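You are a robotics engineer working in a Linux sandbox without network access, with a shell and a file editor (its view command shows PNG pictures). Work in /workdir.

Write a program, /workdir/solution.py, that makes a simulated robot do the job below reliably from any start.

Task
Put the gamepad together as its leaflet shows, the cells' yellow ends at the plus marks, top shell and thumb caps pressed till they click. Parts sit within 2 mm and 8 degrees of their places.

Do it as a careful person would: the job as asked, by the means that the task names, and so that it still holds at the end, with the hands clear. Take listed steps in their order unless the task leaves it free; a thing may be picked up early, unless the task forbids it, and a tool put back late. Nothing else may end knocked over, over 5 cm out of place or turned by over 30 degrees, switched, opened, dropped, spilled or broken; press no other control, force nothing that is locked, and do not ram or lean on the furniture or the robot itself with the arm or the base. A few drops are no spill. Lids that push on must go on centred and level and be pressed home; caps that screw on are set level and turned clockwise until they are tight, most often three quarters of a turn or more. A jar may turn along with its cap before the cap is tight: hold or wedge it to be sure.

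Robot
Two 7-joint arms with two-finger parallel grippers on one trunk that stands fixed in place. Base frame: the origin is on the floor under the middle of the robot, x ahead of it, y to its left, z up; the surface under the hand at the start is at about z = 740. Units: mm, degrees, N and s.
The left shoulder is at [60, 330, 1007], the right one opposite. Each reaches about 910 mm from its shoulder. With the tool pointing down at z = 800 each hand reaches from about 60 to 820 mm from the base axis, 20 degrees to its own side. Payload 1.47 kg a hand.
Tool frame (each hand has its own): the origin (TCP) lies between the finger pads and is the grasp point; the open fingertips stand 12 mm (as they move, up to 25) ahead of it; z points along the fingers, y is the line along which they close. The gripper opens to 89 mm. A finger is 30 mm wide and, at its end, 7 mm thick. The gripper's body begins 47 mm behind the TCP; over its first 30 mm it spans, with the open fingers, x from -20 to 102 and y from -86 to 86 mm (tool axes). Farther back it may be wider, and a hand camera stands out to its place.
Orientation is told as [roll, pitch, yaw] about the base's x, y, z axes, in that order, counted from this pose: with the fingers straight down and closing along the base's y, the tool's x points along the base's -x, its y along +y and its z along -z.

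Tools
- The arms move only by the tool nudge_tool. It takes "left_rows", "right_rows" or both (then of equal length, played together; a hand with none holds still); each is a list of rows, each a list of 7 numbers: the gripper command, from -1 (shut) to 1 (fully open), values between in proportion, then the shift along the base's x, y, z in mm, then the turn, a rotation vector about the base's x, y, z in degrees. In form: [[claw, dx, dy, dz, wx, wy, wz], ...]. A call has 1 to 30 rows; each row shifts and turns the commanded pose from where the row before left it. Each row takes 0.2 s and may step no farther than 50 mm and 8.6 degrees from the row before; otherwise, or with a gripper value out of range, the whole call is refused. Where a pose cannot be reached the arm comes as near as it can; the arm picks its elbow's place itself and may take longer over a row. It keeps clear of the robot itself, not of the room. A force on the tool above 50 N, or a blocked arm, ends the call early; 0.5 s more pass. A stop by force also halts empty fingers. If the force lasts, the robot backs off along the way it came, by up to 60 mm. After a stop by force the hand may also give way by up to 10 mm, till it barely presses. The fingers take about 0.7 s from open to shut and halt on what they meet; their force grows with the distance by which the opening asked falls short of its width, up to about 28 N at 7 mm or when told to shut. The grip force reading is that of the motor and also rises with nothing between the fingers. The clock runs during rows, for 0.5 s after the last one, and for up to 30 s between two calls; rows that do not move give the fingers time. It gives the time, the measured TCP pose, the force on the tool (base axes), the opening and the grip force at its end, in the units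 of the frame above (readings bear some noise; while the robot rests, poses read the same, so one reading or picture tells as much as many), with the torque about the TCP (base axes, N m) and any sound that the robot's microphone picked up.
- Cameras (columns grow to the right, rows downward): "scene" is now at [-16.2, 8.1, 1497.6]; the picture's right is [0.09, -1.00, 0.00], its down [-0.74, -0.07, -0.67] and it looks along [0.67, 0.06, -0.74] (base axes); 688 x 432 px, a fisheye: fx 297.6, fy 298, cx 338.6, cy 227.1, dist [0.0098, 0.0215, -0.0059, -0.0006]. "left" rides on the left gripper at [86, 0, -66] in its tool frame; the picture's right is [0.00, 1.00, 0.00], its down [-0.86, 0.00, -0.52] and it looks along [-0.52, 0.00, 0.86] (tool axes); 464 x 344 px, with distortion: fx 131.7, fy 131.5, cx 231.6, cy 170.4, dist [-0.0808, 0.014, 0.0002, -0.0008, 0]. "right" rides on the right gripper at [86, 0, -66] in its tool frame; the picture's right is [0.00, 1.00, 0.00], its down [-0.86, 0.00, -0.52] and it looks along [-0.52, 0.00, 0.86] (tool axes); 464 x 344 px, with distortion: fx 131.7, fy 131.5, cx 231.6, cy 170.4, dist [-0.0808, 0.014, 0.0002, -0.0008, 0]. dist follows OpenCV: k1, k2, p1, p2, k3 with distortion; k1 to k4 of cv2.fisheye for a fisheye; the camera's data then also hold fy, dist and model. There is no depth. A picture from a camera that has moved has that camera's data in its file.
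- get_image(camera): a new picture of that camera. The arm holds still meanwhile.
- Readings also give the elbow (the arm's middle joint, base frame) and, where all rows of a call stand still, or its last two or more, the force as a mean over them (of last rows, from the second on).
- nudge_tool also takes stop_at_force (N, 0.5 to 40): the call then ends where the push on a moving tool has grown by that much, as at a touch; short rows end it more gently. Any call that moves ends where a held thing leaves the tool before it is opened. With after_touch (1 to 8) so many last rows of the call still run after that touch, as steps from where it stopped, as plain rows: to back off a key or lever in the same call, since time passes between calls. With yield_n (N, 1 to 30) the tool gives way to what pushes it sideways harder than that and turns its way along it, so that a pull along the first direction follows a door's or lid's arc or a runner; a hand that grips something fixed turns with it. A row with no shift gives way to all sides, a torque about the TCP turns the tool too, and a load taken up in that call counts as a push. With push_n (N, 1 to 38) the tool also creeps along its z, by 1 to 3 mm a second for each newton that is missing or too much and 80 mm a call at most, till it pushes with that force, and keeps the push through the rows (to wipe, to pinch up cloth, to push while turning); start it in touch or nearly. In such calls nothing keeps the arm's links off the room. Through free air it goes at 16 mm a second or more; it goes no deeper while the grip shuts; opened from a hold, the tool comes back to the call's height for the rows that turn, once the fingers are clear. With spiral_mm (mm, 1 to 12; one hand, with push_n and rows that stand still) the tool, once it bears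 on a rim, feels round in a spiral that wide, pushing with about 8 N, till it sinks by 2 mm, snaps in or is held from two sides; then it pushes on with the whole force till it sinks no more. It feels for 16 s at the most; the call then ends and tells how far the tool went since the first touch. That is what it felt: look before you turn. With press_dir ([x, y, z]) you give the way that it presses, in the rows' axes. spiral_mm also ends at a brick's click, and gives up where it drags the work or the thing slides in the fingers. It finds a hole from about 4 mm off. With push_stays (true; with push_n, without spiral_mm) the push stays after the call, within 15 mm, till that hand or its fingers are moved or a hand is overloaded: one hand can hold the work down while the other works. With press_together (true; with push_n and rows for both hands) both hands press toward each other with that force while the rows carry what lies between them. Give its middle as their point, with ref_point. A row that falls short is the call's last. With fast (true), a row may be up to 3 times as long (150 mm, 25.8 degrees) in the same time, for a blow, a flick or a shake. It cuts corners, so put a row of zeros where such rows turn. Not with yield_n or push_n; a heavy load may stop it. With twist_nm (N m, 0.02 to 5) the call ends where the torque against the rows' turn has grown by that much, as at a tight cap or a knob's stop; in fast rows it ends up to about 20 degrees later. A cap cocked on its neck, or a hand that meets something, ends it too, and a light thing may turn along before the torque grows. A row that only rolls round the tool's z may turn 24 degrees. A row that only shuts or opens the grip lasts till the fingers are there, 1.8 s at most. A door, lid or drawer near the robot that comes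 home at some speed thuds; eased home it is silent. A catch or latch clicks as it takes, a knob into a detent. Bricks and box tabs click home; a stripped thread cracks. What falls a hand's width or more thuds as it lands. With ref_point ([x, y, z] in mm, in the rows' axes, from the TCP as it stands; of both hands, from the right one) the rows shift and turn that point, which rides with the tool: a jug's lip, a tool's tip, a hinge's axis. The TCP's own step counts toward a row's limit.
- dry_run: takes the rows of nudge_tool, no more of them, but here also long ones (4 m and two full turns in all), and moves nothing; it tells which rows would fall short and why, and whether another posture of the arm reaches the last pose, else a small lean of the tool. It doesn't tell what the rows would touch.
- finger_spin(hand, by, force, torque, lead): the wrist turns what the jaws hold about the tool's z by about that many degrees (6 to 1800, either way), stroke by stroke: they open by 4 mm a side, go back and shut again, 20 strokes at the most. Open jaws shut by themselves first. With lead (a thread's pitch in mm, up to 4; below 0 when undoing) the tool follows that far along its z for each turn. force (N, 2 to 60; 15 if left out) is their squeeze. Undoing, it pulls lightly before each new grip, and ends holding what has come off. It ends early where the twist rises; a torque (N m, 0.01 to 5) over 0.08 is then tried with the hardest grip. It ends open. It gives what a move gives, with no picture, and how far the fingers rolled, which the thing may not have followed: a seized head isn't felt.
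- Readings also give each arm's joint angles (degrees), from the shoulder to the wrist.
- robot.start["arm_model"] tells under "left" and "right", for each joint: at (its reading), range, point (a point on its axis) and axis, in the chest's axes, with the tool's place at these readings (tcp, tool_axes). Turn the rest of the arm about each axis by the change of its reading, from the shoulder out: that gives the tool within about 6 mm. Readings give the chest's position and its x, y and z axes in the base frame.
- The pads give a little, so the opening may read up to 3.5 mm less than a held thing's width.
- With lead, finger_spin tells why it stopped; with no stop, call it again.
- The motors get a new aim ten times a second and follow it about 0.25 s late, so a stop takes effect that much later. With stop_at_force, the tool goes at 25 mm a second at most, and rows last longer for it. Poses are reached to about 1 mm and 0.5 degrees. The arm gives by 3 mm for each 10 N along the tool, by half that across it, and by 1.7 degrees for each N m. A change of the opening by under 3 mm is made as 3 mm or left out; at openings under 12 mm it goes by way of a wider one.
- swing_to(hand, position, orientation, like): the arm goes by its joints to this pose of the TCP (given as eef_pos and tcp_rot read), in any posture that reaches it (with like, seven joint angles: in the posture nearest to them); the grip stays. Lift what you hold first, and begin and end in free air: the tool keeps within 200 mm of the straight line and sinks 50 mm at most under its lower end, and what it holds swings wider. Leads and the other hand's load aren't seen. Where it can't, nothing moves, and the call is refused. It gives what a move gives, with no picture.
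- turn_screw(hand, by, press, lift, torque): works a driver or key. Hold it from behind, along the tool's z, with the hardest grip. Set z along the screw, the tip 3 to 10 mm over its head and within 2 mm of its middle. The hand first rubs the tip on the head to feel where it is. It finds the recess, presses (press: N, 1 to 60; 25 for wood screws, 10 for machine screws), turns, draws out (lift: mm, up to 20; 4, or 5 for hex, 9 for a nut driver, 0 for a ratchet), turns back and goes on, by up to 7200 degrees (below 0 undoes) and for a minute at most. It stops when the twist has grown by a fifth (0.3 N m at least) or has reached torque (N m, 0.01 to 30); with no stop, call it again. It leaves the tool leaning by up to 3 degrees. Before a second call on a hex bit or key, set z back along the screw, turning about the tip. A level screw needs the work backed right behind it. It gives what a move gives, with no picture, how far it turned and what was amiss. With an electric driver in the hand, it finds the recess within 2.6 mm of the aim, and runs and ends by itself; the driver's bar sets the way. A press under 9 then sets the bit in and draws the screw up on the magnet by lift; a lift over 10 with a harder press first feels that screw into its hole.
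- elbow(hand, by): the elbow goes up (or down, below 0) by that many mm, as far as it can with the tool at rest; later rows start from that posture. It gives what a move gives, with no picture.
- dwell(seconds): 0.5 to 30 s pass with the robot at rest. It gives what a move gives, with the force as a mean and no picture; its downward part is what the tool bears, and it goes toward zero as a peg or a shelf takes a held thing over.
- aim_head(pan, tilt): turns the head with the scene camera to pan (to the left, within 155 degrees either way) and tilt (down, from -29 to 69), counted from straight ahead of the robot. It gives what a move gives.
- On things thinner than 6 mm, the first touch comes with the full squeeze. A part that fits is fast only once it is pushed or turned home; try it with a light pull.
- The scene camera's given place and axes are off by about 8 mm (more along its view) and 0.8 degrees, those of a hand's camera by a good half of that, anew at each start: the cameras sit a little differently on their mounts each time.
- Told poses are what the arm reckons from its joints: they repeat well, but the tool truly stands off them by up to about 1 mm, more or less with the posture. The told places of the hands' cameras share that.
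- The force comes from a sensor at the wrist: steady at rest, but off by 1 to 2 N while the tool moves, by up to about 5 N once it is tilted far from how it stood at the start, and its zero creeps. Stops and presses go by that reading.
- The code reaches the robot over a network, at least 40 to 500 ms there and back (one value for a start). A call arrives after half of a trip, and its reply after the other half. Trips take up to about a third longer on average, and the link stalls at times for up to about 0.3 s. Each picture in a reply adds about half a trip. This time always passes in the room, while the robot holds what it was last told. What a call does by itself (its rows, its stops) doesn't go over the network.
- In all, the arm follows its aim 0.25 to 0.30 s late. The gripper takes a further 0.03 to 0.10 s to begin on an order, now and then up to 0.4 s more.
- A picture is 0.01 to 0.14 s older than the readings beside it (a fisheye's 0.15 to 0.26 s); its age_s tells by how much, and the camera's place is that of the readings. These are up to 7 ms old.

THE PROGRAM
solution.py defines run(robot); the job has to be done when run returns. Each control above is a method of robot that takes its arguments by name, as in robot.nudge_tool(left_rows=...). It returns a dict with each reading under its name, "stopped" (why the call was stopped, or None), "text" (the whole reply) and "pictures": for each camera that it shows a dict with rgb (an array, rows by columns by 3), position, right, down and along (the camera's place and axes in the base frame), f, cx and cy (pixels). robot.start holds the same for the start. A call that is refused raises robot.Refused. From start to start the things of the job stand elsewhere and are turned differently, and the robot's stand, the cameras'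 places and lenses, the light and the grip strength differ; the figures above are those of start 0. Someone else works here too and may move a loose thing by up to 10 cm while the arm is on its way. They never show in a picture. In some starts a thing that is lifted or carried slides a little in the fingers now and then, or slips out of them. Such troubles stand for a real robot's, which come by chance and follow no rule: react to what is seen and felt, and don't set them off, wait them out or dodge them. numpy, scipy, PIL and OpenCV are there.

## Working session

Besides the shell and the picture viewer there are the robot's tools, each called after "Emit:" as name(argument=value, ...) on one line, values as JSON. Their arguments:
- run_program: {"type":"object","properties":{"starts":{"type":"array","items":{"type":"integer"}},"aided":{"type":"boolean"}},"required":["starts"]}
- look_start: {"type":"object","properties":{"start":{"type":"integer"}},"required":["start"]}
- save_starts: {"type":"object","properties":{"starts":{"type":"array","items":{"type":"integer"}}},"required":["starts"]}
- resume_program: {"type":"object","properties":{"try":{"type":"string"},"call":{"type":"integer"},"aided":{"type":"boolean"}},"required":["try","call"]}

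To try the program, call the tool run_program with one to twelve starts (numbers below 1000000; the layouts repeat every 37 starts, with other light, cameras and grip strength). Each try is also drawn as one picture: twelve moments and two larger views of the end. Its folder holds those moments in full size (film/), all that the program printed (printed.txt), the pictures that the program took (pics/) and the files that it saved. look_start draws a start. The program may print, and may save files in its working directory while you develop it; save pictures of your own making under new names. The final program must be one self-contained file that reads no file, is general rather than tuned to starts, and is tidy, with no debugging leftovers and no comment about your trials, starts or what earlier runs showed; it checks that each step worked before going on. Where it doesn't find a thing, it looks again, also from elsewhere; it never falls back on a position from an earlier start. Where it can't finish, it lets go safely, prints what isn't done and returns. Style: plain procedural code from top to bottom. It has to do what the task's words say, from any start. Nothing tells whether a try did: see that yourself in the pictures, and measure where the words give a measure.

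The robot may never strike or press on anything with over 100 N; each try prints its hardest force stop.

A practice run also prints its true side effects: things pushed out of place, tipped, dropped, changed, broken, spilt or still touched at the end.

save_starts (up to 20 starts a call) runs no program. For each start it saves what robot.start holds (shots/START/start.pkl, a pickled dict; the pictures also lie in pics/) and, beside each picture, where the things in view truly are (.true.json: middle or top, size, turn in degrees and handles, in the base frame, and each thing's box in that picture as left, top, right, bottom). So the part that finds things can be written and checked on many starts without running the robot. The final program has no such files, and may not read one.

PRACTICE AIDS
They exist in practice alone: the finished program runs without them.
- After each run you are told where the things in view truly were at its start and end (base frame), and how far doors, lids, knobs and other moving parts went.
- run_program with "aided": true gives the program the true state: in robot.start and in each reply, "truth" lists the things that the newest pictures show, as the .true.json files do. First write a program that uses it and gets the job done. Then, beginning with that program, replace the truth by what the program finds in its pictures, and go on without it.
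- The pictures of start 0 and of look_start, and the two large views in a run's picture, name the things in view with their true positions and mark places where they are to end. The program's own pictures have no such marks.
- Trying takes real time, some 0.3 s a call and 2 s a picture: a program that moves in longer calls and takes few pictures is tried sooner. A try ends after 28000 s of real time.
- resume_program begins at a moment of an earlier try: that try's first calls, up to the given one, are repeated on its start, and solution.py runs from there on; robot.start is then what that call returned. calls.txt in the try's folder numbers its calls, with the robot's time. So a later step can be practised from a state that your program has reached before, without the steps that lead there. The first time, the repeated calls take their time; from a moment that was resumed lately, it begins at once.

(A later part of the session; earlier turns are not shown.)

```bash
cd /workdir && cat src/25_parts.py src/30_vision.py
```

```text
# ---------------------------------------------------------------- the parts and their places

TABLE, TRAY, PLATE = 740.0, 744.0, 748.0


def kind(faces, level=TRAY, period=360, width=0.0, hold=(0, 0, 0), jaws=(0, 180), pitch=0.0, back=0.0,
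         slides=(0,), give=2.0, spares=(), lowest=0.0, entry=4.0, play=0.8, proud=2.4, snap=0.0, least=0.42):
    """What a kind of part looks like and how it is handled.

    level: the height at which it lies. period: the turn after which it looks the same (0: round).
    width, hold, jaws: the opening on it, the fingertips' middle and the hand's yaws, in its own frame.
    pitch, back: the hand leans forward so far and stands so far back, to keep clear of what is beside it.
    slides, give: how far the grip may lie along it, and higher up on it, where the arm's reach is short.
    spares: other holds, by which it can be fetched from afar.
    lowest: how low the fingertips may go beside its seat. entry: how deep it goes into its seat.
    play: its room there. proud: how high it may stand before it is pressed. snap: the force that it clicks at.
    least: the lowest score at which it counts as recognised; shiny things score less.
    """
    shape = mesh(faces)
    height, radius = shape["points"][:, 2].max(), np.hypot(*shape["points"][:, :2].T).max()
    return dict(faces=faces, mesh=shape, height=height, radius=radius, pivot=frame((0, 0, height / 2)), quarters=0,
                level=level, period=period, width=width, hold=hold, jaws=jaws, pitch=pitch, back=back,
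                slides=slides, give=give, spares=spares, lowest=lowest, entry=entry, play=play, proud=proud,
                snap=snap, least=least)


KINDS = {
    "fixture": kind(fixture_faces(), PLATE),
    "lower shell": kind(lower_shell_faces(), PLATE),
    "speaker": kind(speaker_faces(), period=0, width=18, hold=(0, 2, 1.2), jaws=(90, 270), lowest=9.4),
    "motor": kind(motor_faces(), width=20, hold=(0, 0, 6.5), lowest=12.6, entry=6, least=0.3),
    "cell": kind(cell_faces(), width=10.4, hold=(0, 0, 1.7), pitch=15, back=7, entry=8),
    "board": kind(board_faces(), 752, width=49.5, hold=(0, 0, -3.5), slides=(0, -10, 10, -19, 19),
                  give=3, lowest=12.6, entry=5.6, least=0.15),
    "stick module": kind(stick_faces(), width=18, hold=(0, 0.6, 5.5)),
    "direction pad": kind(direction_pad_faces(), period=90, width=22.5, hold=(0, 0, 7)),
    "menu strip": kind(menu_strip_faces(), period=180, width=6, hold=(0, 0, 7)),
    "button pad": kind(button_pad_faces(), width=20, hold=(0, 0, 8), jaws=(45, 135, 225, 315)),
    "top shell": kind(top_shell_faces(), TABLE, width=59, hold=(0, 15, 7), slides=(0, -10, 10), give=10,
                      spares=[dict(width=37, hold=(x, -28, 3), jaws=(90, 270)) for x in (-58, 58)],
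                      entry=26, proud=3.8, snap=22),
    "thumb cap": kind(thumb_cap_faces(), period=0, width=18, hold=(0, 0, 7), entry=7.5, play=0.45,
                      proud=4, snap=18),
}
FINGER = mesh(finger_faces())

# The leaflet's steps: name, kind, what it goes on, and where on that.
STEPS = (
    ("speaker", "speaker", "lower shell", (0, 1.7, FLOOR)),
    ("left motor", "motor", "lower shell", (-57.5, -26.45, FLOOR)),
    ("right motor", "motor", "lower shell", (57.5, -26.45, FLOOR)),
    ("left cell", "cell", "lower shell", (-27.4, 24.6, FLOOR)),
    ("right cell", "cell", "lower shell", (26.6, 24.6, FLOOR)),
    ("board", "board", "lower shell", (0, 15.6, POSTS)),
    ("left stick", "stick module", "board", (-19, -11.25, BOARD_TOP)),
    ("right stick", "stick module", "board", (19, -11.25, BOARD_TOP)),
    ("direction pad", "direction pad", "board", (-49, 8, BOARD_TOP)),
    ("menu strip", "menu strip", "board", (0, 15.9, BOARD_TOP)),
    ("button pad", "button pad", "board", (49, 8, BOARD_TOP)),
    ("top shell", "top shell", "lower shell", (0, 0, RIM)),
    ("left cap", "thumb cap", "left stick", (-1.0, 0, 16.4)),
    ("right cap", "thumb cap", "right stick", (-1.0, 0, 16.4)),
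)


def new_thing(name, pose=None):
    return dict(KINDS[name], kind=name, pose=pose, hand=None)


def tumbled(name):
    """The ways in which a small part may lie after a fall: turned about y by one or two quarters."""
    usual, ways = new_thing(name), []
    for quarters, spin in [(1, spin) for spin in range(0, usual["period"] or 90, 90)] + [(2, 0)]:
        turn = frame(yaw=spin, turn=(0, 90 * quarters, 0))
        points = carry(turn, usual["mesh"]["points"])
        low, high = points.min(0), points.max(0)
        faces = moved(usual["faces"], frame(-np.r_[(low + high)[:2] / 2, low[2]]) @ turn)
        way = kind(faces, period=360 if quarters == 1 else usual["period"], width=high[1] - low[1],
                   hold=(0, 0, 1.2))
        ways.append({**usual, **way, "quarters": quarters})
    return ways if usual["radius"] < 20 else []
# ---------------------------------------------------------------- drawing and fitting
# A body is a dict: mesh, pose, hand (None, or the hand in whose frame the pose is) and
# pivot (the frame, within the body, along and about whose axes a fit moves it).
# A view is a dict: hand, image, tool (pose), camera (lens, mount and blur, shared by views).

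FINE = 3            # drawn points per pixel, each way
CLEAR_ROWS = 228    # rows below this one show the gripper's links and body
PATCH = 8


def new_camera(picture, mount):
    lens = np.array([[picture["f"], 0, picture["cx"]], [0, picture["fy"], picture["cy"]], [0, 0, 1]])
    dist = np.array(picture["dist"], float)
    height, width = picture["rgb"].shape[:2]
    grid = np.dstack(np.meshgrid(np.arange(width), np.arange(height))).astype(np.float32)
    rays = cv2.undistortPointsIter(grid.reshape(-1, 1, 2), lens, dist, None, None, (1, 30, 0))
    rays = cv2.resize(rays.reshape(height, width, 2), None, fx=FINE, fy=FINE)
    return dict(lens=lens, dist=dist, mount=mount, blur=0.8, width=width,
                ray_x=rays[..., 0].copy(), ray_y=rays[..., 1].copy())


def project(camera, points):
    """Pixels of points given in the camera's frame."""
    k1, k2, p1, p2, k3 = camera["dist"]
    depth = np.maximum(points[..., 2], 1.0)
    x, y = points[..., 0] / depth, points[..., 1] / depth
    r2 = np.minimum(x * x + y * y, 9.0)
    scale = 1 + r2 * (k1 + r2 * (k2 + r2 * k3))
    bent = np.stack([x * scale + 2 * p1 * x * y + p2 * (r2 + 2 * x * x),
                     y * scale + 2 * p2 * x * y + p1 * (r2 + 2 * y * y)], -1)
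    return bent * np.diag(camera["lens"])[:2] + camera["lens"][:2, 2]


def balanced(rgb):
    """Scale the colours so that the bench's pale surfaces read about 1."""
    pixels = rgb[:CLEAR_ROWS:3, ::3].reshape(-1, 3).astype(np.float32)
    level = pixels.min(1)
    pale = pixels[(level >= np.percentile(level, 80)) & (level <= np.percentile(level, 95))]
    return rgb.astype(np.float32) / np.maximum(np.median(pale, 0), 1)


def seen_pose(view, body):
    """The body's pose in the camera's frame."""
    in_tool = body["pose"] if body["hand"] else inv(view["tool"]) @ body["pose"]
    return inv(view["camera"]["mount"]) @ in_tool


def openness(view, body):
    """1 for a body in the open, 0 for one close under the hand."""
    return float(np.interp(norm(carry(view["camera"]["mount"], seen_pose(view, body)[:3, 3])), (65, 85), (0, 1)))


def window(view, bodies, scale):
    """The part of the picture that holds these bodies, as left, top, right, bottom."""
    points = np.vstack([carry(seen_pose(view, body), body["mesh"]["points"]) for body in bodies])
    pixels = project(view["camera"], points[points[:, 2] > 10])
    if not len(pixels):
        return None
    low = np.maximum(pixels.min(0) - 8 * scale, 0) // scale * scale
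    high = np.minimum(pixels.max(0) + 8 * scale, (view["camera"]["width"], CLEAR_ROWS)) // scale * scale
    return (*low.astype(int), *high.astype(int)) if (high - low).min() >= PATCH * scale else None


def draw(view, bodies, box):
    """Colour, nearness (1 / depth) and body number of every drawn point in the box."""
    left, top, right, bottom = (FINE * edge for edge in box)
    camera = view["camera"]
    ray_x, ray_y = camera["ray_x"][top:bottom, left:right], camera["ray_y"][top:bottom, left:right]
    near = np.zeros(ray_x.shape, np.float32)
    face_at = np.zeros(ray_x.shape, np.int32)
    colours, owners, metals = [np.zeros((1, 3), np.float32)], [[-1]], [[0]]
    for number, body in enumerate(bodies):
        shape, pose = body["mesh"], seen_pose(view, body)
        points, normals = carry(pose, shape["points"]), shape["normals"] @ pose[:3, :3].T
        offsets = (normals * points[shape["first"]]).sum(1)
        pixels = np.clip((project(camera, points) + 0.5) * FINE - 0.5 - (left, top), -9999, 9999)
        low = np.maximum(np.minimum.reduceat(pixels, shape["first"]), 0).astype(int)
        high = np.minimum(np.maximum.reduceat(pixels, shape["first"]) + 2, near.shape[::-1]).astype(int)
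        ahead = np.maximum.reduceat(points[:, 2], shape["first"]) > 15
        shown = (offsets < -0.5) & (high > low).all(1) & ahead
        pixels, base = np.round(pixels * 16).astype(np.int32), sum(map(len, colours))
        for face in np.flatnonzero(shown):
            (x0, y0), (x1, y1) = low[face], high[face]
            mask = np.zeros((y1 - y0, x1 - x0), np.uint8)
            corner = np.int32((16 * x0, 16 * y0))
            cv2.fillPoly(mask, [pixels[a:b] - corner for a, b in shape["spans"][face]], 1, shift=4)
            a, b, c = (normals[face] / offsets[face]).tolist()
            here = a * ray_x[y0:y1, x0:x1] + b * ray_y[y0:y1, x0:x1] + c
            mask = (here > near[y0:y1, x0:x1]) & mask.view(bool)
            np.copyto(near[y0:y1, x0:x1], here, where=mask)
            np.copyto(face_at[y0:y1, x0:x1], base + face, where=mask)
        up = normals @ (view["tool"] @ camera["mount"])[2, :3]
        colours.append(shape["colours"] * np.float32(0.6 + 0.4 * up)[:, None])
        owners.append([number] * len(up))
        metals.append((shape["polish"] + number * len(POLISHED)) * (shape["polish"] > 0))
    colours, metals = np.vstack(colours), np.concatenate(metals)
    image, seen = view["image"][box[1]:box[3], box[0]:box[2]], face_at[1::FINE, 1::FINE]
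    # Polished metal is as bright as what it mirrors, so its brightness is taken from the picture.
    for metal in set(metals[np.unique(seen)]) - {0}:
        where = metals[seen] == metal
        colours[metals == metal] *= np.clip(np.median(image[where][:, 0] / colours[seen[where], 0]), 0.15, 1.2)
    colours[0] = np.median(image[seen == 0], 0) if (seen == 0).any() else 1
    return colours[face_at], near, np.concatenate(owners)[face_at]


def softened(image, view, scale):
    sigma = view["camera"]["blur"] if scale == 1 else 0.8
    return cv2.GaussianBlur(image, (0, 0), sigma).reshape(*image.shape[:2], -1)


def shrunk(image, by):
    return cv2.resize(image, (image.shape[1] // by, image.shape[0] // by), interpolation=cv2.INTER_AREA)


def slopes(view, bodies, box, scale, drawing, motions):
    """How the drawn picture changes with each motion: (body number or None for the camera, axis)."""
    colour, near, owner = drawing
    camera, step = view["camera"], FINE * scale
    result = np.zeros((near.shape[0] // step, near.shape[1] // step, 3, len(motions)), np.float32)
    for across, (down, right) in enumerate(((0, 1), (1, 0))):
        jump = colour[down:, right:] - colour[:len(near) - down, :near.shape[1] - right]
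        rows, cols = np.nonzero(jump[..., 1])
        jump = jump[rows, cols]
        later = near[rows + down, cols + right] > near[rows, cols]
        rows, cols = rows + down * later, cols + right * later
        at = (rows + FINE * box[1], cols + FINE * box[0])
        points = np.c_[camera["ray_x"][at], camera["ray_y"][at], np.ones(len(rows))] / near[rows, cols, None]
        start, flow = project(camera, points)[:, across], np.zeros((len(rows), len(motions)), np.float32)
        pull = np.stack([project(camera, points + 0.1 * axis)[:, across] - start for axis in np.eye(3)], 1) / 0.1
        for column, (number, axis) in enumerate(motions):
            pose = np.eye(4) if number is None else seen_pose(view, bodies[number]) @ bodies[number]["pivot"]
            along = pose[:3, axis % 3]
            shift = along if axis < 3 else np.radians(np.cross(along, points - pose[:3, 3]))
            flow[:, column] = (pull * shift).sum(1) * (-1 if number is None else owner[rows, cols] == number)
        change = jump[:, :, None] * flow[:, None, :] * (-1 / (step * scale))
        np.add.at(result, (rows // step, cols // step), change)
    return softened(result.reshape(*result.shape[:2], -1), view, scale).reshape(result.shape)


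def patches(image, keep=None):
    cut = np.lib.stride_tricks.sliding_window_view(image, (PATCH, PATCH), (0, 1))[::PATCH // 2, ::PATCH // 2]
    return cut if keep is None else cut[keep].reshape(-1, *cut.shape[2:-2], PATCH * PATCH)


def compare(view, bodies, subjects, motions, scale):
    """Set the drawing against the picture, patch by patch, each with a gain and offset of its own.

    Gives the normal equations for the motions, and how well the subjects' edges agree (0 to 1).
    """
    box = window(view, bodies[:subjects], scale)
    nothing = np.zeros((len(motions),) * 2), np.zeros(len(motions)), 0.0
    if box is None:
        return nothing
    drawing = draw(view, bodies, box)
    model = softened(shrunk(drawing[0], FINE * scale), view, scale)
    image = view["image"][box[1]:box[3], box[0]:box[2]]
    if scale > 1:
        image = softened(shrunk(image, scale), view, scale)
    slope = slopes(view, bodies, box, scale, drawing, motions)
    cover = shrunk(np.float32((drawing[2] >= 0) & (drawing[2] < subjects)), FINE * scale)
    keep = ((patches(np.abs(slope).max((2, 3)))[..., 2:-2, 2:-2].max((2, 3)) > 0.004 / scale)
            & (patches(cover).mean((2, 3)) > 0.1))
    if keep.sum() < 3:
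        return nothing
    model, image, slope = patches(model, keep), patches(image, keep), patches(slope, keep)
    expected = np.clip(image.mean((1, 2)) / model.mean((1, 2)), 0.4, 1.5)[:, None, None]
    model, image, slope = (part - part.mean(-1, keepdims=True) for part in (model, image, slope))
    stiffness = 0.05
    power = (model * model).sum(-1, keepdims=True) + stiffness
    gain = ((model * image).sum(-1, keepdims=True) + stiffness * expected) / power
    gain = np.maximum(gain, 0.15)
    miss = image - gain * model
    slope = gain[..., None] * (slope - model[:, :, None] * ((slope @ model[..., None]) / power[..., None]))
    weight = 1 / (0.02 ** 2 + (miss * miss).mean((1, 2))) / 60
    slope = np.moveaxis(slope, 2, 1).reshape(len(weight), len(motions), -1)
    normal = np.tensordot(weight, slope @ slope.transpose(0, 2, 1), 1)
    force = weight @ (slope @ miss.reshape(len(weight), -1, 1))[..., 0]
    strength = (model * model).sum((1, 2))
    match = (model * image).sum((1, 2)) / np.sqrt(strength * ((image * image).sum((1, 2)) + 0.1 * strength + 1e-6))
    return normal, force, float(np.average(match, weights=np.sqrt(strength) + 1e-6))


def fit(views, loose, scenery=(), scales=(2, 1), mount=None):
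    """Move the loose bodies, given as (body, six spreads in mm and degrees), onto the pictures.

    With mount (six spreads), the camera's place on the hand is fitted too.
    Gives the agreement, from 0 to 1.
    """
    bodies = [body for body, _ in loose] + list(scenery)
    spreads = [(number, spread) for number, (_, spread) in enumerate(loose)] + [(None, mount or ())]
    motions = [(number, axis) for number, spread in spreads for axis in np.flatnonzero(spread)]
    prior = np.diag([1 / value ** 2 for _, spread in spreads for value in spread if value])
    travelled, agreement = np.zeros(len(motions)), 0.0
    for scale in scales:
        for _ in range(8):
            parts = [compare(view, bodies + view["fingers"], len(loose), motions, scale) for view in views]
            normal, force, agreement = (sum(values) for values in zip(*parts))
            step = np.linalg.solve(normal + prior, force - prior @ travelled)
            travelled += step
            for number, _ in spreads:
                change = np.zeros(6)
                for value, (owner, axis) in zip(step, motions):
                    change[axis] += value * (owner == number)
                change = frame(change[:3], turn=change[3:])
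                if number is None:
                    views[0]["camera"]["mount"] = views[0]["camera"]["mount"] @ change
                else:
                    body = bodies[number]
                    body["pose"] = body["pose"] @ body["pivot"] @ change @ inv(body["pivot"])
            if np.abs(step).max() < 0.06 * scale ** 2:
                break
    return agreement / len(views)
```

```bash
cd /workdir && cat src/35_search.py src/40_motion.py
```

```text
# ---------------------------------------------------------------- finding a thing in a picture

def tints(rgb):
    """Colour as two ratios and a weaker brightness, so that shade matters little."""
    red, green, blue = np.moveaxis(np.log(rgb + np.float32(0.08)), -1, 0)
    return np.dstack([red - green, blue - (red + green) / 2, (red + green + blue) / 5])


def from_above(view, middle, half, cell):
    """The picture laid onto a level plane round this point, with x along its columns and y along its rows."""
    steps = np.arange(-half, half + 1) * cell
    ground = np.dstack([*np.meshgrid(steps, steps), np.zeros((len(steps),) * 2)]) + middle
    eye = view["tool"] @ view["camera"]["mount"]
    pixels = np.float32(project(view["camera"], carry(inv(eye), ground)))
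    blur = 0.4 * cell * view["camera"]["lens"][0, 0] / (eye[2, 3] - middle[2])
    image = cv2.GaussianBlur(view["image"][:CLEAR_ROWS], (0, 0), blur)
    inside = ((pixels > 0) & (pixels < image.shape[1::-1])).all(2)
    return cv2.remap(image, pixels, None, cv2.INTER_LINEAR, borderMode=cv2.BORDER_REPLICATE), inside, ground


def top_view(thing, cell):
    """The thing's colours and height, seen from straight above."""
    shape, half = thing["mesh"], int(thing["radius"] / cell) + 4
    canvas = np.zeros((FINE * (2 * half + 1),) * 2 + (4,), np.float32)
    pixels = np.int32(np.round(16 * ((shape["points"][:, :2] / cell + half + 0.5) * FINE - 0.5)))
    heights = np.maximum.reduceat(shape["points"][:, 2], shape["first"])
    for face in np.argsort(heights):
        if shape["normals"][face, 2] > 0.05:
            cv2.fillPoly(canvas, [pixels[a:b] for a, b in shape["spans"][face]],
                         (*shape["colours"][face].tolist(), heights[face]), shift=4)
    return canvas


def heights(things, points):
    """The height of these things, or else of the table, at and just round these points."""
    result = np.full(points.shape[:-1], TABLE)
    for thing in things:
        canvas = cv2.dilate(top_view(thing, 1.0)[..., 3], np.ones((3 * FINE, 3 * FINE)))
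        at = np.clip(carry(inv(thing["pose"]), points) * FINE + len(canvas) / 2, 0, len(canvas) - 1).astype(int)
        top = canvas[at[..., 1], at[..., 0]]
        result = np.maximum(result, (top + thing["pose"][2, 3]) * (top > 0))
    return result


def candidates(view, thing, level, allowed):
    """Scores and poses at which the thing's top view explains the picture better than a plain ground."""
    cell = max(thing["radius"] / 16, 2.0)
    canvas = top_view(thing, cell)
    height = canvas[..., 3][canvas[..., 3] > 0].mean()
    canvas[..., 3] = canvas[..., 3] > 0
    eye = (view["tool"] @ view["camera"]["mount"])[:3, 3]
    sweep = eye[2] - level
    image, inside, ground = from_above(view, (*eye[:2], level + height), int((sweep + thing["radius"]) / cell), cell)
    image = tints(image)
    image = np.dstack([image, (image ** 2).sum(2)])
    yaws, scores = np.arange(0, thing["period"] or 1, 10), []
    for yaw in yaws:
        turn = cv2.getRotationMatrix2D(((len(canvas) - 1) / 2,) * 2, -float(yaw), 1)
        turned = cv2.GaussianBlur(shrunk(cv2.warpAffine(canvas, turn, canvas.shape[:2]), FINE), (0, 0), 0.6)
        colour, cover = tints(turned[..., :3] / (turned[..., 3:] + 1e-4)), turned[..., 3] ** 2
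        ring = np.float32(cv2.dilate(cover, np.ones((5, 5))) > 0.5) * (cover < 0.05)
        cover, ring = cover / cover.sum(), ring / ring.sum()
        within, around = (cv2.filter2D(image, -1, weights) for weights in (cover, ring))
        plain, mean = around[..., :3], np.tensordot(cover, colour, 2)
        power = within[..., 3] + (cover * (colour ** 2).sum(2)).sum()
        miss = power - 2 * sum(cv2.filter2D(image[..., i], -1, cover * colour[..., i]) for i in range(3))
        contrast = power - 2 * (plain * (within[..., :3] + mean - plain)).sum(2)
        clutter = around[..., 3] - (plain ** 2).sum(2)
        scores.append((1 - (miss + 0.5 * clutter) / (contrast + 0.5 * clutter + 0.01)) * inside)
    scores = np.array(scores) * allowed(ground) * (np.linalg.norm(ground[..., :2] - eye[:2], axis=2) < sweep)
    found = []
    while len(found) < 8 and scores.max() > 0.35:
        turn, row, column = np.unravel_index(scores.argmax(), scores.shape)
        found.append((scores.max(), frame((*ground[row, column, :2], level), yaws[turn])))
        near = np.linalg.norm(ground - ground[row, column], axis=2) < 4 + thing["radius"]
        alike = np.abs(wrap(yaws - yaws[turn], thing["period"] or 360)) < 50
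        scores[:, near] *= 0.95 * ~alike[:, None]
    return found


def likeness(view, thing, others=()):
    """How well the thing's colours match the picture where it is taken to be, from 0 to 1."""
    box = window(view, [thing], 1)
    if box is None:
        return 0.0
    colour, _, owner = draw(view, [thing, *others, *view["fingers"]], box)
    colour[owner == 0] *= 0.55 + 0.45 * openness(view, thing)
    model = tints(softened(shrunk(colour, FINE), view, 1))
    image = tints(view["image"][box[1]:box[3], box[0]:box[2]])
    cover = shrunk(np.float32(owner == 0), FINE) > 0.5
    ring = (cv2.dilate(np.uint8(cover), np.ones((7, 7))) > 0) & ~cover
    if cover.sum() < 20:
        return 0.0
    plain = np.median(image[ring], 0)
    model, image = model[cover] - plain, image[cover] - plain
    return float(1 - ((model - image) ** 2).mean() / ((model ** 2).mean() + (image ** 2).mean() + 0.03))


def weight_yaw(view, motor):
    """A motor's yaw, told by the long axis of its half-round brass weight."""
    top = carry(motor["pose"], (0, 0, motor["height"]))
    image, _, ground = from_above(view, top, 28, 0.45)
    spots, yellow = (ground - top) @ (1, 1j, 0), image @ (0.5, 0.5, -1)
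    yellow -= np.median(yellow[abs(spots) > 11])
    share = np.clip(2.5 * yellow / np.percentile(yellow, 90) - 0.75, 0, 1) * (abs(spots) < 11.5)
    axis = np.angle((share * (spots - np.average(spots, weights=share)) ** 2).sum(), deg=True) / 2
    return yaw_of(motor["pose"]) + wrap(axis - yaw_of(motor["pose"]), 180)


def judge(views, thing, spreads, others=(), scales=(2, 1)):
    """Fit the thing to the pictures and score it by its edges and, in the last picture, by its colours."""
    spreads = (*spreads[:5], spreads[5] * bool(thing["period"]))
    agreement = fit(views, [(thing, spreads)], others, scales)
    thing["score"] = agreement * max(likeness(views[-1], thing, others), 0) ** 2
    return thing["score"] / thing["least"]


# ---------------------------------------------------------------- moving the hands
# A hand's pose here has z up when the fingers point down; they close along its y, its camera is at -x.

SIDE = {"left": 1, "right": -1}
ASIDE = {hand: frame((430, 340 * side, 910), 90 * side) for hand, side in SIDE.items()}
FULL_STRETCH = 646.0


def order(rig, control, **arguments):
    reply = getattr(rig.robot, control)(**arguments)
    if "left_eef_pos" in reply:
        rig.reading = reply
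    for line in reply["text"].splitlines():
        if line.startswith("heard"):
            rig.clicked = (rig.clicked or "snap" in line or "click" in line) and "pop" not in line
    return reply


def hand_pose(rig, hand):
    pose = frame(np.subtract(rig.reading[hand + "_eef_pos"], (0, 0, rig.zero[hand])))
    pose[:3, :3] = Rotation.from_euler("xyz", rig.reading[hand + "_tcp_rot"], degrees=True).as_matrix()
    return pose


def opening(rig, hand):
    return rig.reading[hand + "_grip_width"]


def tip_drop(width):
    """How far the fingertips stand ahead of the TCP at this opening."""
    return float(np.interp(width, (0, 10, 18, 24, 35, 55, 70, 88.5), (24.4, 25.1, 25.3, 25, 24.5, 22.1, 18.7, 12.4)))


def tip_corners(width):
    return np.array([(x, side * (width / 2 + y), -tip_drop(width))
                     for x in (-14, 14) for y in (0, 7) for side in (-1, 1)])


def from_shoulder(hand, point):
    return np.asarray(point[:3], float) - (60, 330 * SIDE[hand], 1007)


def bearing(hand, point):
    offset = from_shoulder(hand, point)
    return np.degrees(np.arctan2(offset[1], offset[0]))


def stretch(hand, pose):
    """How far the arm has to stretch, from the shoulder to the wrist, for this pose."""
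    wrist = from_shoulder(hand, pose[:3, 3] + 246.7 * pose[:3, 2])
    along = wrist @ pose[:3, 2]
    return np.hypot(along, norm(wrist - along * pose[:3, 2]) - 76)


def lean_and_yaw(pose):
    axis = np.cross((0, 0, 1), pose[:3, 2])
    lean = axis / max(norm(axis), 1e-9) * tilt_of(pose)
    return lean, yaw_of(frame(turn=-lean) @ pose)


def twist(hand, pose):
    """The wrist's turn from its middle. It can't pass 180 degrees, where the camera faces the shoulder."""
    return wrap(lean_and_yaw(pose)[1] - bearing(hand, pose[:3, 3]) - 180)


def reachable(hand, pose):
    return stretch(hand, pose) <= FULL_STRETCH and abs(twist(hand, pose)) <= 155


def within_reach(hand, pose):
    """The pose, leant back about the TCP as far as the arm needs."""
    outward = np.radians(bearing(hand, pose[:3, 3]))
    for lean in range(0, 26):
        leant = frame(turn=lean * np.array([np.sin(outward), -np.cos(outward), 0])) @ pose
        leant[:3, 3] = pose[:3, 3]
        if stretch(hand, leant) <= FULL_STRETCH + 0.5:
            break
    return leant


def shifted(pose, x=0.0, y=0.0, z=0.0):
    return frame((x, y, z)) @ pose


def send(rig, hand, rows, **options):
    """Play rows of shifts and turns. Gives the robot's reason if it stopped early."""
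    rows = [[rig.claw[hand], *map(float, row)] for row in rows]
    for first in range(0, len(rows), 30):
        reply = order(rig, "nudge_tool", **{hand + "_rows": rows[first:first + 30]}, **options)
        if reply["stopped"]:
            rig.knocks += "passed its limit" in reply["stopped"]
            if rig.knocks > 2:
                rig.knocks = 0
                raise RuntimeError("the hands keep running into something")
            return reply["stopped"]
    return None


def move(rig, hand, *goals, step=45.0, **options):
    """Go through these poses in straight lines. Gives the robot's reason if it stopped early."""
    rows, last = [], rig.aim[hand]
    for goal in goals:
        ends = [np.r_[pose[:3, 3], lean_and_yaw(pose)[0], bearing(hand, pose[:3, 3]) + 180 + twist(hand, pose)]
                for pose in (last, goal)]
        change = ends[1] - ends[0]
        count = int(max(norm(change[:3]) / step, norm(change[3:]) / 8)) + 1
        for share in np.arange(1, count + 1) / count:
            now = ends[0] + share * change
            pose = frame(now[:3], now[6], now[3:6])
            rows.append([*(pose[:3, 3] - last[:3, 3]), *turn_of(pose @ inv(last))])
            last = pose
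    stopped = send(rig, hand, rows + [[0] * 6] * (not options), **options)
    # The joints come to rest in small steps round their aim, so one reading only partly corrects it.
    miss = inv(last) @ hand_pose(rig, hand)
    share = 1.0 if stopped or norm(miss[:3, 3]) > 2.5 else 0.25
    rig.aim[hand] = last @ frame(share * miss[:3, 3], turn=share * turn_of(miss))
    return stopped


def rise(rig, hand, height):
    """The hand's aim, raised to at least this height."""
    return within_reach(hand, shifted(rig.aim[hand], z=max(height - rig.aim[hand][2, 3], 0)))


def arrived(rig, hand, pose):
    return norm(hand_pose(rig, hand)[:3, 3] - pose[:3, 3]) < 10


def push(rig, hand, force, shifts):
    """Press along the fingers while the hand makes these level shifts."""
    send(rig, hand, [[*shift, 0, 0, 0, 0] for shift in shifts], push_n=force)
    rig.aim[hand] = shifted(rig.aim[hand], *np.sum(shifts, 0), hand_pose(rig, hand)[2, 3] - rig.aim[hand][2, 3])


def set_claw(rig, hand, width):
    rig.claw[hand] = float(np.clip(width / 44.5 - 1, -1, 1))


def grip(rig, hand, width):
    set_claw(rig, hand, width)
    send(rig, hand, [[0] * 6])
    return opening(rig, hand)


def swing_aside(rig, hand):
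    """Go to the hand's resting place by the joints, ending with the elbow up."""
    pose = ASIDE[hand]
    turn, heading = twist(hand, pose) * SIDE[hand], bearing(hand, pose[:3, 3]) * SIDE[hand]
    move(rig, hand, rise(rig, hand, 880))
    try:
        order(rig, "swing_to", hand=hand, position=pose[:3, 3].tolist(), orientation=[0, 0, yaw_of(pose)],
              like=[float(-heading), 15, 0, 105, 0, 65, float(turn)])
        rig.aim[hand] = hand_pose(rig, hand)
    except rig.robot.Refused:
        move(rig, hand, pose)


def park(rig, hand):
    """Take the hand out of the way. Tells whether it got there."""
    move(rig, hand, rise(rig, hand, 880), ASIDE[hand])
    if not arrived(rig, hand, ASIDE[hand]):
        swing_aside(rig, hand)
    return arrived(rig, hand, ASIDE[hand])


def take_turn(rig, hand):
    """Let this hand work, with the other one out of its way."""
    if rig.working != hand and not park(rig, rig.working):
        raise RuntimeError(f"the {rig.working} hand can't get out of the way")
    rig.working = hand
```

```bash
cd /workdir && cat src/50_sight.py src/60_find.py
```

```text
# ---------------------------------------------------------------- looking with the hand cameras

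def camera_pose(picture):
    pose = frame(picture["position"])
    pose[:3, :3] = Rotation.from_matrix(np.c_[picture["right"], picture["down"], picture["along"]]).as_matrix()
    return pose


def look(rig, hand):
    picture = order(rig, "get_image", camera=hand)["pictures"][hand]
    width = opening(rig, hand)
    fingers = [dict(mesh=FINGER, hand=hand, pose=frame(yaw=yaw) @ frame((0, width / 2, -tip_drop(width))))
               for yaw in (0, 180)]
    return dict(hand=hand, image=balanced(picture["rgb"]), tool=hand_pose(rig, hand),
                camera=rig.camera[hand], fingers=fingers)


def viewpoint(rig, hand, point, yaw, height, back=0.0):
    """The hand's pose that puts its camera this high over the point and this far back from it."""
    pose = frame(point, yaw) @ frame((-back, 0, height) - rig.camera[hand]["mount"][:3, 3])
    return within_reach(hand, shifted(pose, z=max(skyline(rig) + 32 - pose[2, 3], 0)))


def skyline(rig):
    """The height of the tallest thing that the hands pass over."""
    return max([TRAY + 25] + [thing["pose"][2, 3] + thing["height"] for thing in rig.built.values()])


def travel(rig, hand, goal, hanging=26.0, step=45.0):
    """Go up, across and down, with whatever hangs under the TCP clear of the things."""
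    safe = skyline(rig) + hanging + 6
    way = within_reach(hand, shifted(goal, z=max(safe - goal[2, 3], 0))), goal
    stopped = move(rig, hand, rise(rig, hand, safe), *way, step=step)
    if not stopped and not arrived(rig, hand, goal) and reachable(hand, goal):
        swing_aside(rig, hand)
        move(rig, hand, *way, step=step)


def scenery(rig, subject):
    """The parts already in place that may show near the subject."""
    return [thing for thing in rig.built.values()
            if thing is not subject and (subject["hand"] or apart(thing, subject) < 130)]


def level(pose):
    return frame(pose[:3, 3], lean_and_yaw(pose)[1])


def follow(rig, views, host, held=()):
    """Measure anew where a part of the assembly is; the rest of it goes along."""
    before = host["pose"] = level(host["pose"])
    agreement = fit(views, [(host, (1.5, 1.5, 0.1, 0.12, 0.12, 1))], [*scenery(rig, host), *held])
    change = level(shifted(host["pose"], z=before[2, 3] - host["pose"][2, 3])) @ inv(before)
    host["pose"] = before
    for thing in rig.built.values():
        thing["pose"] = change @ thing["pose"]
    return agreement


def calibrate(rig, hand):
    """Find where the camera truly sits, from views of the lower shell and a touch on its fixture.

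    Gives the views, or None if they don't agree.
    """
    lower, fixture = rig.built["lower shell"], rig.built["fixture"]
    views = []
    take_turn(rig, hand)
    set_claw(rig, hand, 89)
    for yaw, back in ((-90, 15), (180, 70), (180, 5), (90, 75), (90, 15)):
        travel(rig, hand, viewpoint(rig, hand, lower["pose"][:3, 3], yaw * SIDE[hand], 135, back))
        views.append(look(rig, hand))
    loose = (20, 20, 0, 0.3, 0.3, 10)
    mount = rig.camera[hand]["mount"]
    if fit(views, [(lower, loose), (fixture, loose)], scales=(4, 2), mount=(6, 6, 8, 1, 1, 1)) < 0.5:
        rig.camera[hand]["mount"] = mount
        return None
    spot = frame(carry(fixture["pose"], (0, -42, tip_drop(0))), 90 * SIDE[hand])
    set_claw(rig, hand, 0)
    travel(rig, hand, shifted(spot, z=6))
    if move(rig, hand, shifted(spot, z=-10), step=1.2, stop_at_force=3):
        push(rig, hand, 3, np.zeros((6, 2)))
        error = hand_pose(rig, hand)[2, 3] - spot[2, 3]
        rig.zero[hand] += error
        rig.aim[hand] = hand_pose(rig, hand)
        for view in views:
            view["tool"] = shifted(view["tool"], z=-error)
    move(rig, hand, shifted(spot, z=45))
    loose = (2, 2, 0, 0.3, 0.3, 2)
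    fit(views, [(lower, loose), (fixture, loose)], mount=(3, 3, 3, 1, 1, 1))
    for thing in (lower, fixture):
        thing["pose"] = level(thing["pose"])
    return views


# ---------------------------------------------------------------- finding the parts

SURVEY = [(640, side * y, TABLE) for side in (-1, 1) for y in (220, 90, -40)]
BENCH = [(x, side * y) for side in (1, -1) for x in (500, 700) for y in (310, 180, 50)]


def nearer_hand(point):
    return "left" if point[1] > 0 else "right"


def look_down(rig, hand, point, height, back):
    take_turn(rig, hand)
    set_claw(rig, hand, 89)
    travel(rig, hand, viewpoint(rig, hand, point, 90 * SIDE[hand], height, back))
    return look(rig, hand)


def may_lie_at(rig, kind, points):
    """Loose parts lie round the fixture, and not where one of their kind is built in."""
    allowed = np.ones(points.shape[:-1], bool)
    for thing in rig.built.values():
        across, along, _ = np.moveaxis(carry(inv(thing["pose"]), points), -1, 0)
        if thing["kind"] == "fixture":
            allowed &= (abs(across) < 345) & (along > -220) & (along < 280)
        if thing["kind"] == kind:
            allowed &= np.hypot(across, along) > thing["radius"] + 4
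    return allowed


def search(rig, views, model, level):
    """The things in these pictures that may be like the model. They lie at this level or on what is built."""
    found = [(score, dict(model, pose=pose), view) for view in views for score, pose in
             candidates(view, model, level, lambda points: may_lie_at(rig, model["kind"], points))]
    scales, lift = ((4, 2, 1), 5) if model["radius"] > 40 else ((2, 1), 0)
    things = []
    for _, thing, view in sorted(found, key=lambda one: -one[0])[:6 + 2 * len(views)]:
        others, eye = scenery(rig, thing), (view["tool"] @ view["camera"]["mount"])[:3, 3]
        under = carry(thing["pose"], raised(circle(0, 0, model["radius"] / 2), 0))
        ground = max(level, np.percentile(heights(others, under), 30))
        thing["pose"][:3, 3] += (eye - thing["pose"][:3, 3]) * (ground - level) / (eye[2] - level)
        alike = judge([view], thing, (6, 6, lift, 0, 0, 12), others, scales) > 0.6
        if alike and may_lie_at(rig, model["kind"], thing["pose"][:3, 3]):
            thing["pose"][2, 3] = ground
            things.append(thing)
    return things


def best_first(things):
    return sorted(things, key=lambda thing: -thing["score"])


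def mistaken(rig, view, part):
    """Find the other loose parts in the view. Tells whether one of them is a better match for this part."""
    loose = {kind for name, kind, *_ in STEPS if name not in rig.built}
    others = [thing for kind in loose for thing in search(rig, [view], new_thing(kind), KINDS[kind]["level"])]
    view["others"] = [thing for thing in others if thing["score"] > thing["least"] and apart(thing, part) > 12]
    return any(thing["kind"] != part["kind"] and thing["score"] > part["score"] and apart(thing, part) < 12
               for thing in others)


def locate(rig, kind, near=None, astray=False):
    """Find a loose thing: near this point or where the survey shows it, else round about, else anywhere.

    A stray one may lie any way up. Gives the thing and a fresh view from straight above it, or (None, None).
    """
    model = new_thing(kind)
    ways, usual = ([model, *tumbled(kind)], TABLE) if astray else ([model], model["level"])
    if near is None:
        guesses = best_first(search(rig, rig.survey, model, usual))
        near = guesses[0]["pose"][:3, 3] if guesses else (620, 0, usual)
    around = [(near[0] + x, near[1] + y) for x, y in ((0, 0), (0, 110), (0, -110), (-110, 0), (110, 0))]
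    bench = sorted(BENCH, key=lambda spot: spot[1] * near[1] < 0)
    for spot, close in [(near, True)] + [((*spot, usual), False) for spot in around + bench]:
        for _ in range(3):
            view = look_down(rig, nearer_hand(spot), spot, (120 if close else 180) + 0.7 * model["radius"],
                             12 + model["radius"] / 3)
            things = best_first(thing for way in ways for thing in search(rig, [view], way, spot[2]))
            under = [thing for thing in things
                     if close and norm(thing["pose"][:3, 3] - spot) < 25 and thing["score"] >= thing["least"]]
            if under and not (astray and mistaken(rig, view, under[0])):
                return under[0], view
            aside = [thing["pose"][:3, 3] for thing in things if not close or norm(thing["pose"][:3, 3] - spot) >= 25]
            if not aside:
                break
            spot, close = aside[0], True
    return None, None


def clear_spot(rig):
    """The barest place on the table before the fixture, for parts that have to be set down."""
    x, y, _ = rig.built["fixture"]["pose"][:3, 3]
    view = look_down(rig, rig.working, (x - 150, y, TABLE), 200, 30)
    spots = [(x - 150, y + aside, TABLE) for aside in (0, -50, 50)]
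    return min(spots, key=lambda spot: max(tints(from_above(view, spot, 25, 2.0)[0]).std((0, 1)).sum(), 0.1))


def plus_end(views, shell, place):
    """The turn that brings the yellow end of a cell at this place to its gold plus mark."""
    blueness = [np.mean([tints(from_above(view, carry(shell["pose"], (place[0] + end, 37, FLOOR)), 2, 1.0)[0])[..., 1]
                         for view in views]) for end in (18.9, -18.9)]
    return 180 * int(np.argmin(blueness))


def set_up(rig):
    """Survey the bench, find the lower shell and calibrate both hands on it. Gives the views of it."""
    for hand in SIDE:
        swing_aside(rig, hand)
    rig.survey = [look_down(rig, "right" if number < 3 else "left", spot, 215, 0)
                  for number, spot in enumerate(SURVEY)]
    for _ in range(2):
        rig.built.clear()
        shell, _ = locate(rig, "lower shell")
        if shell is None:
            break
        rig.built.update({"lower shell": shell, "fixture": new_thing("fixture", shell["pose"].copy())})
        if calibrate(rig, "right"):
            views = calibrate(rig, "left")
            if views:
                rig.spare = clear_spot(rig)
                return views
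    rig.built.clear()
    return None
```

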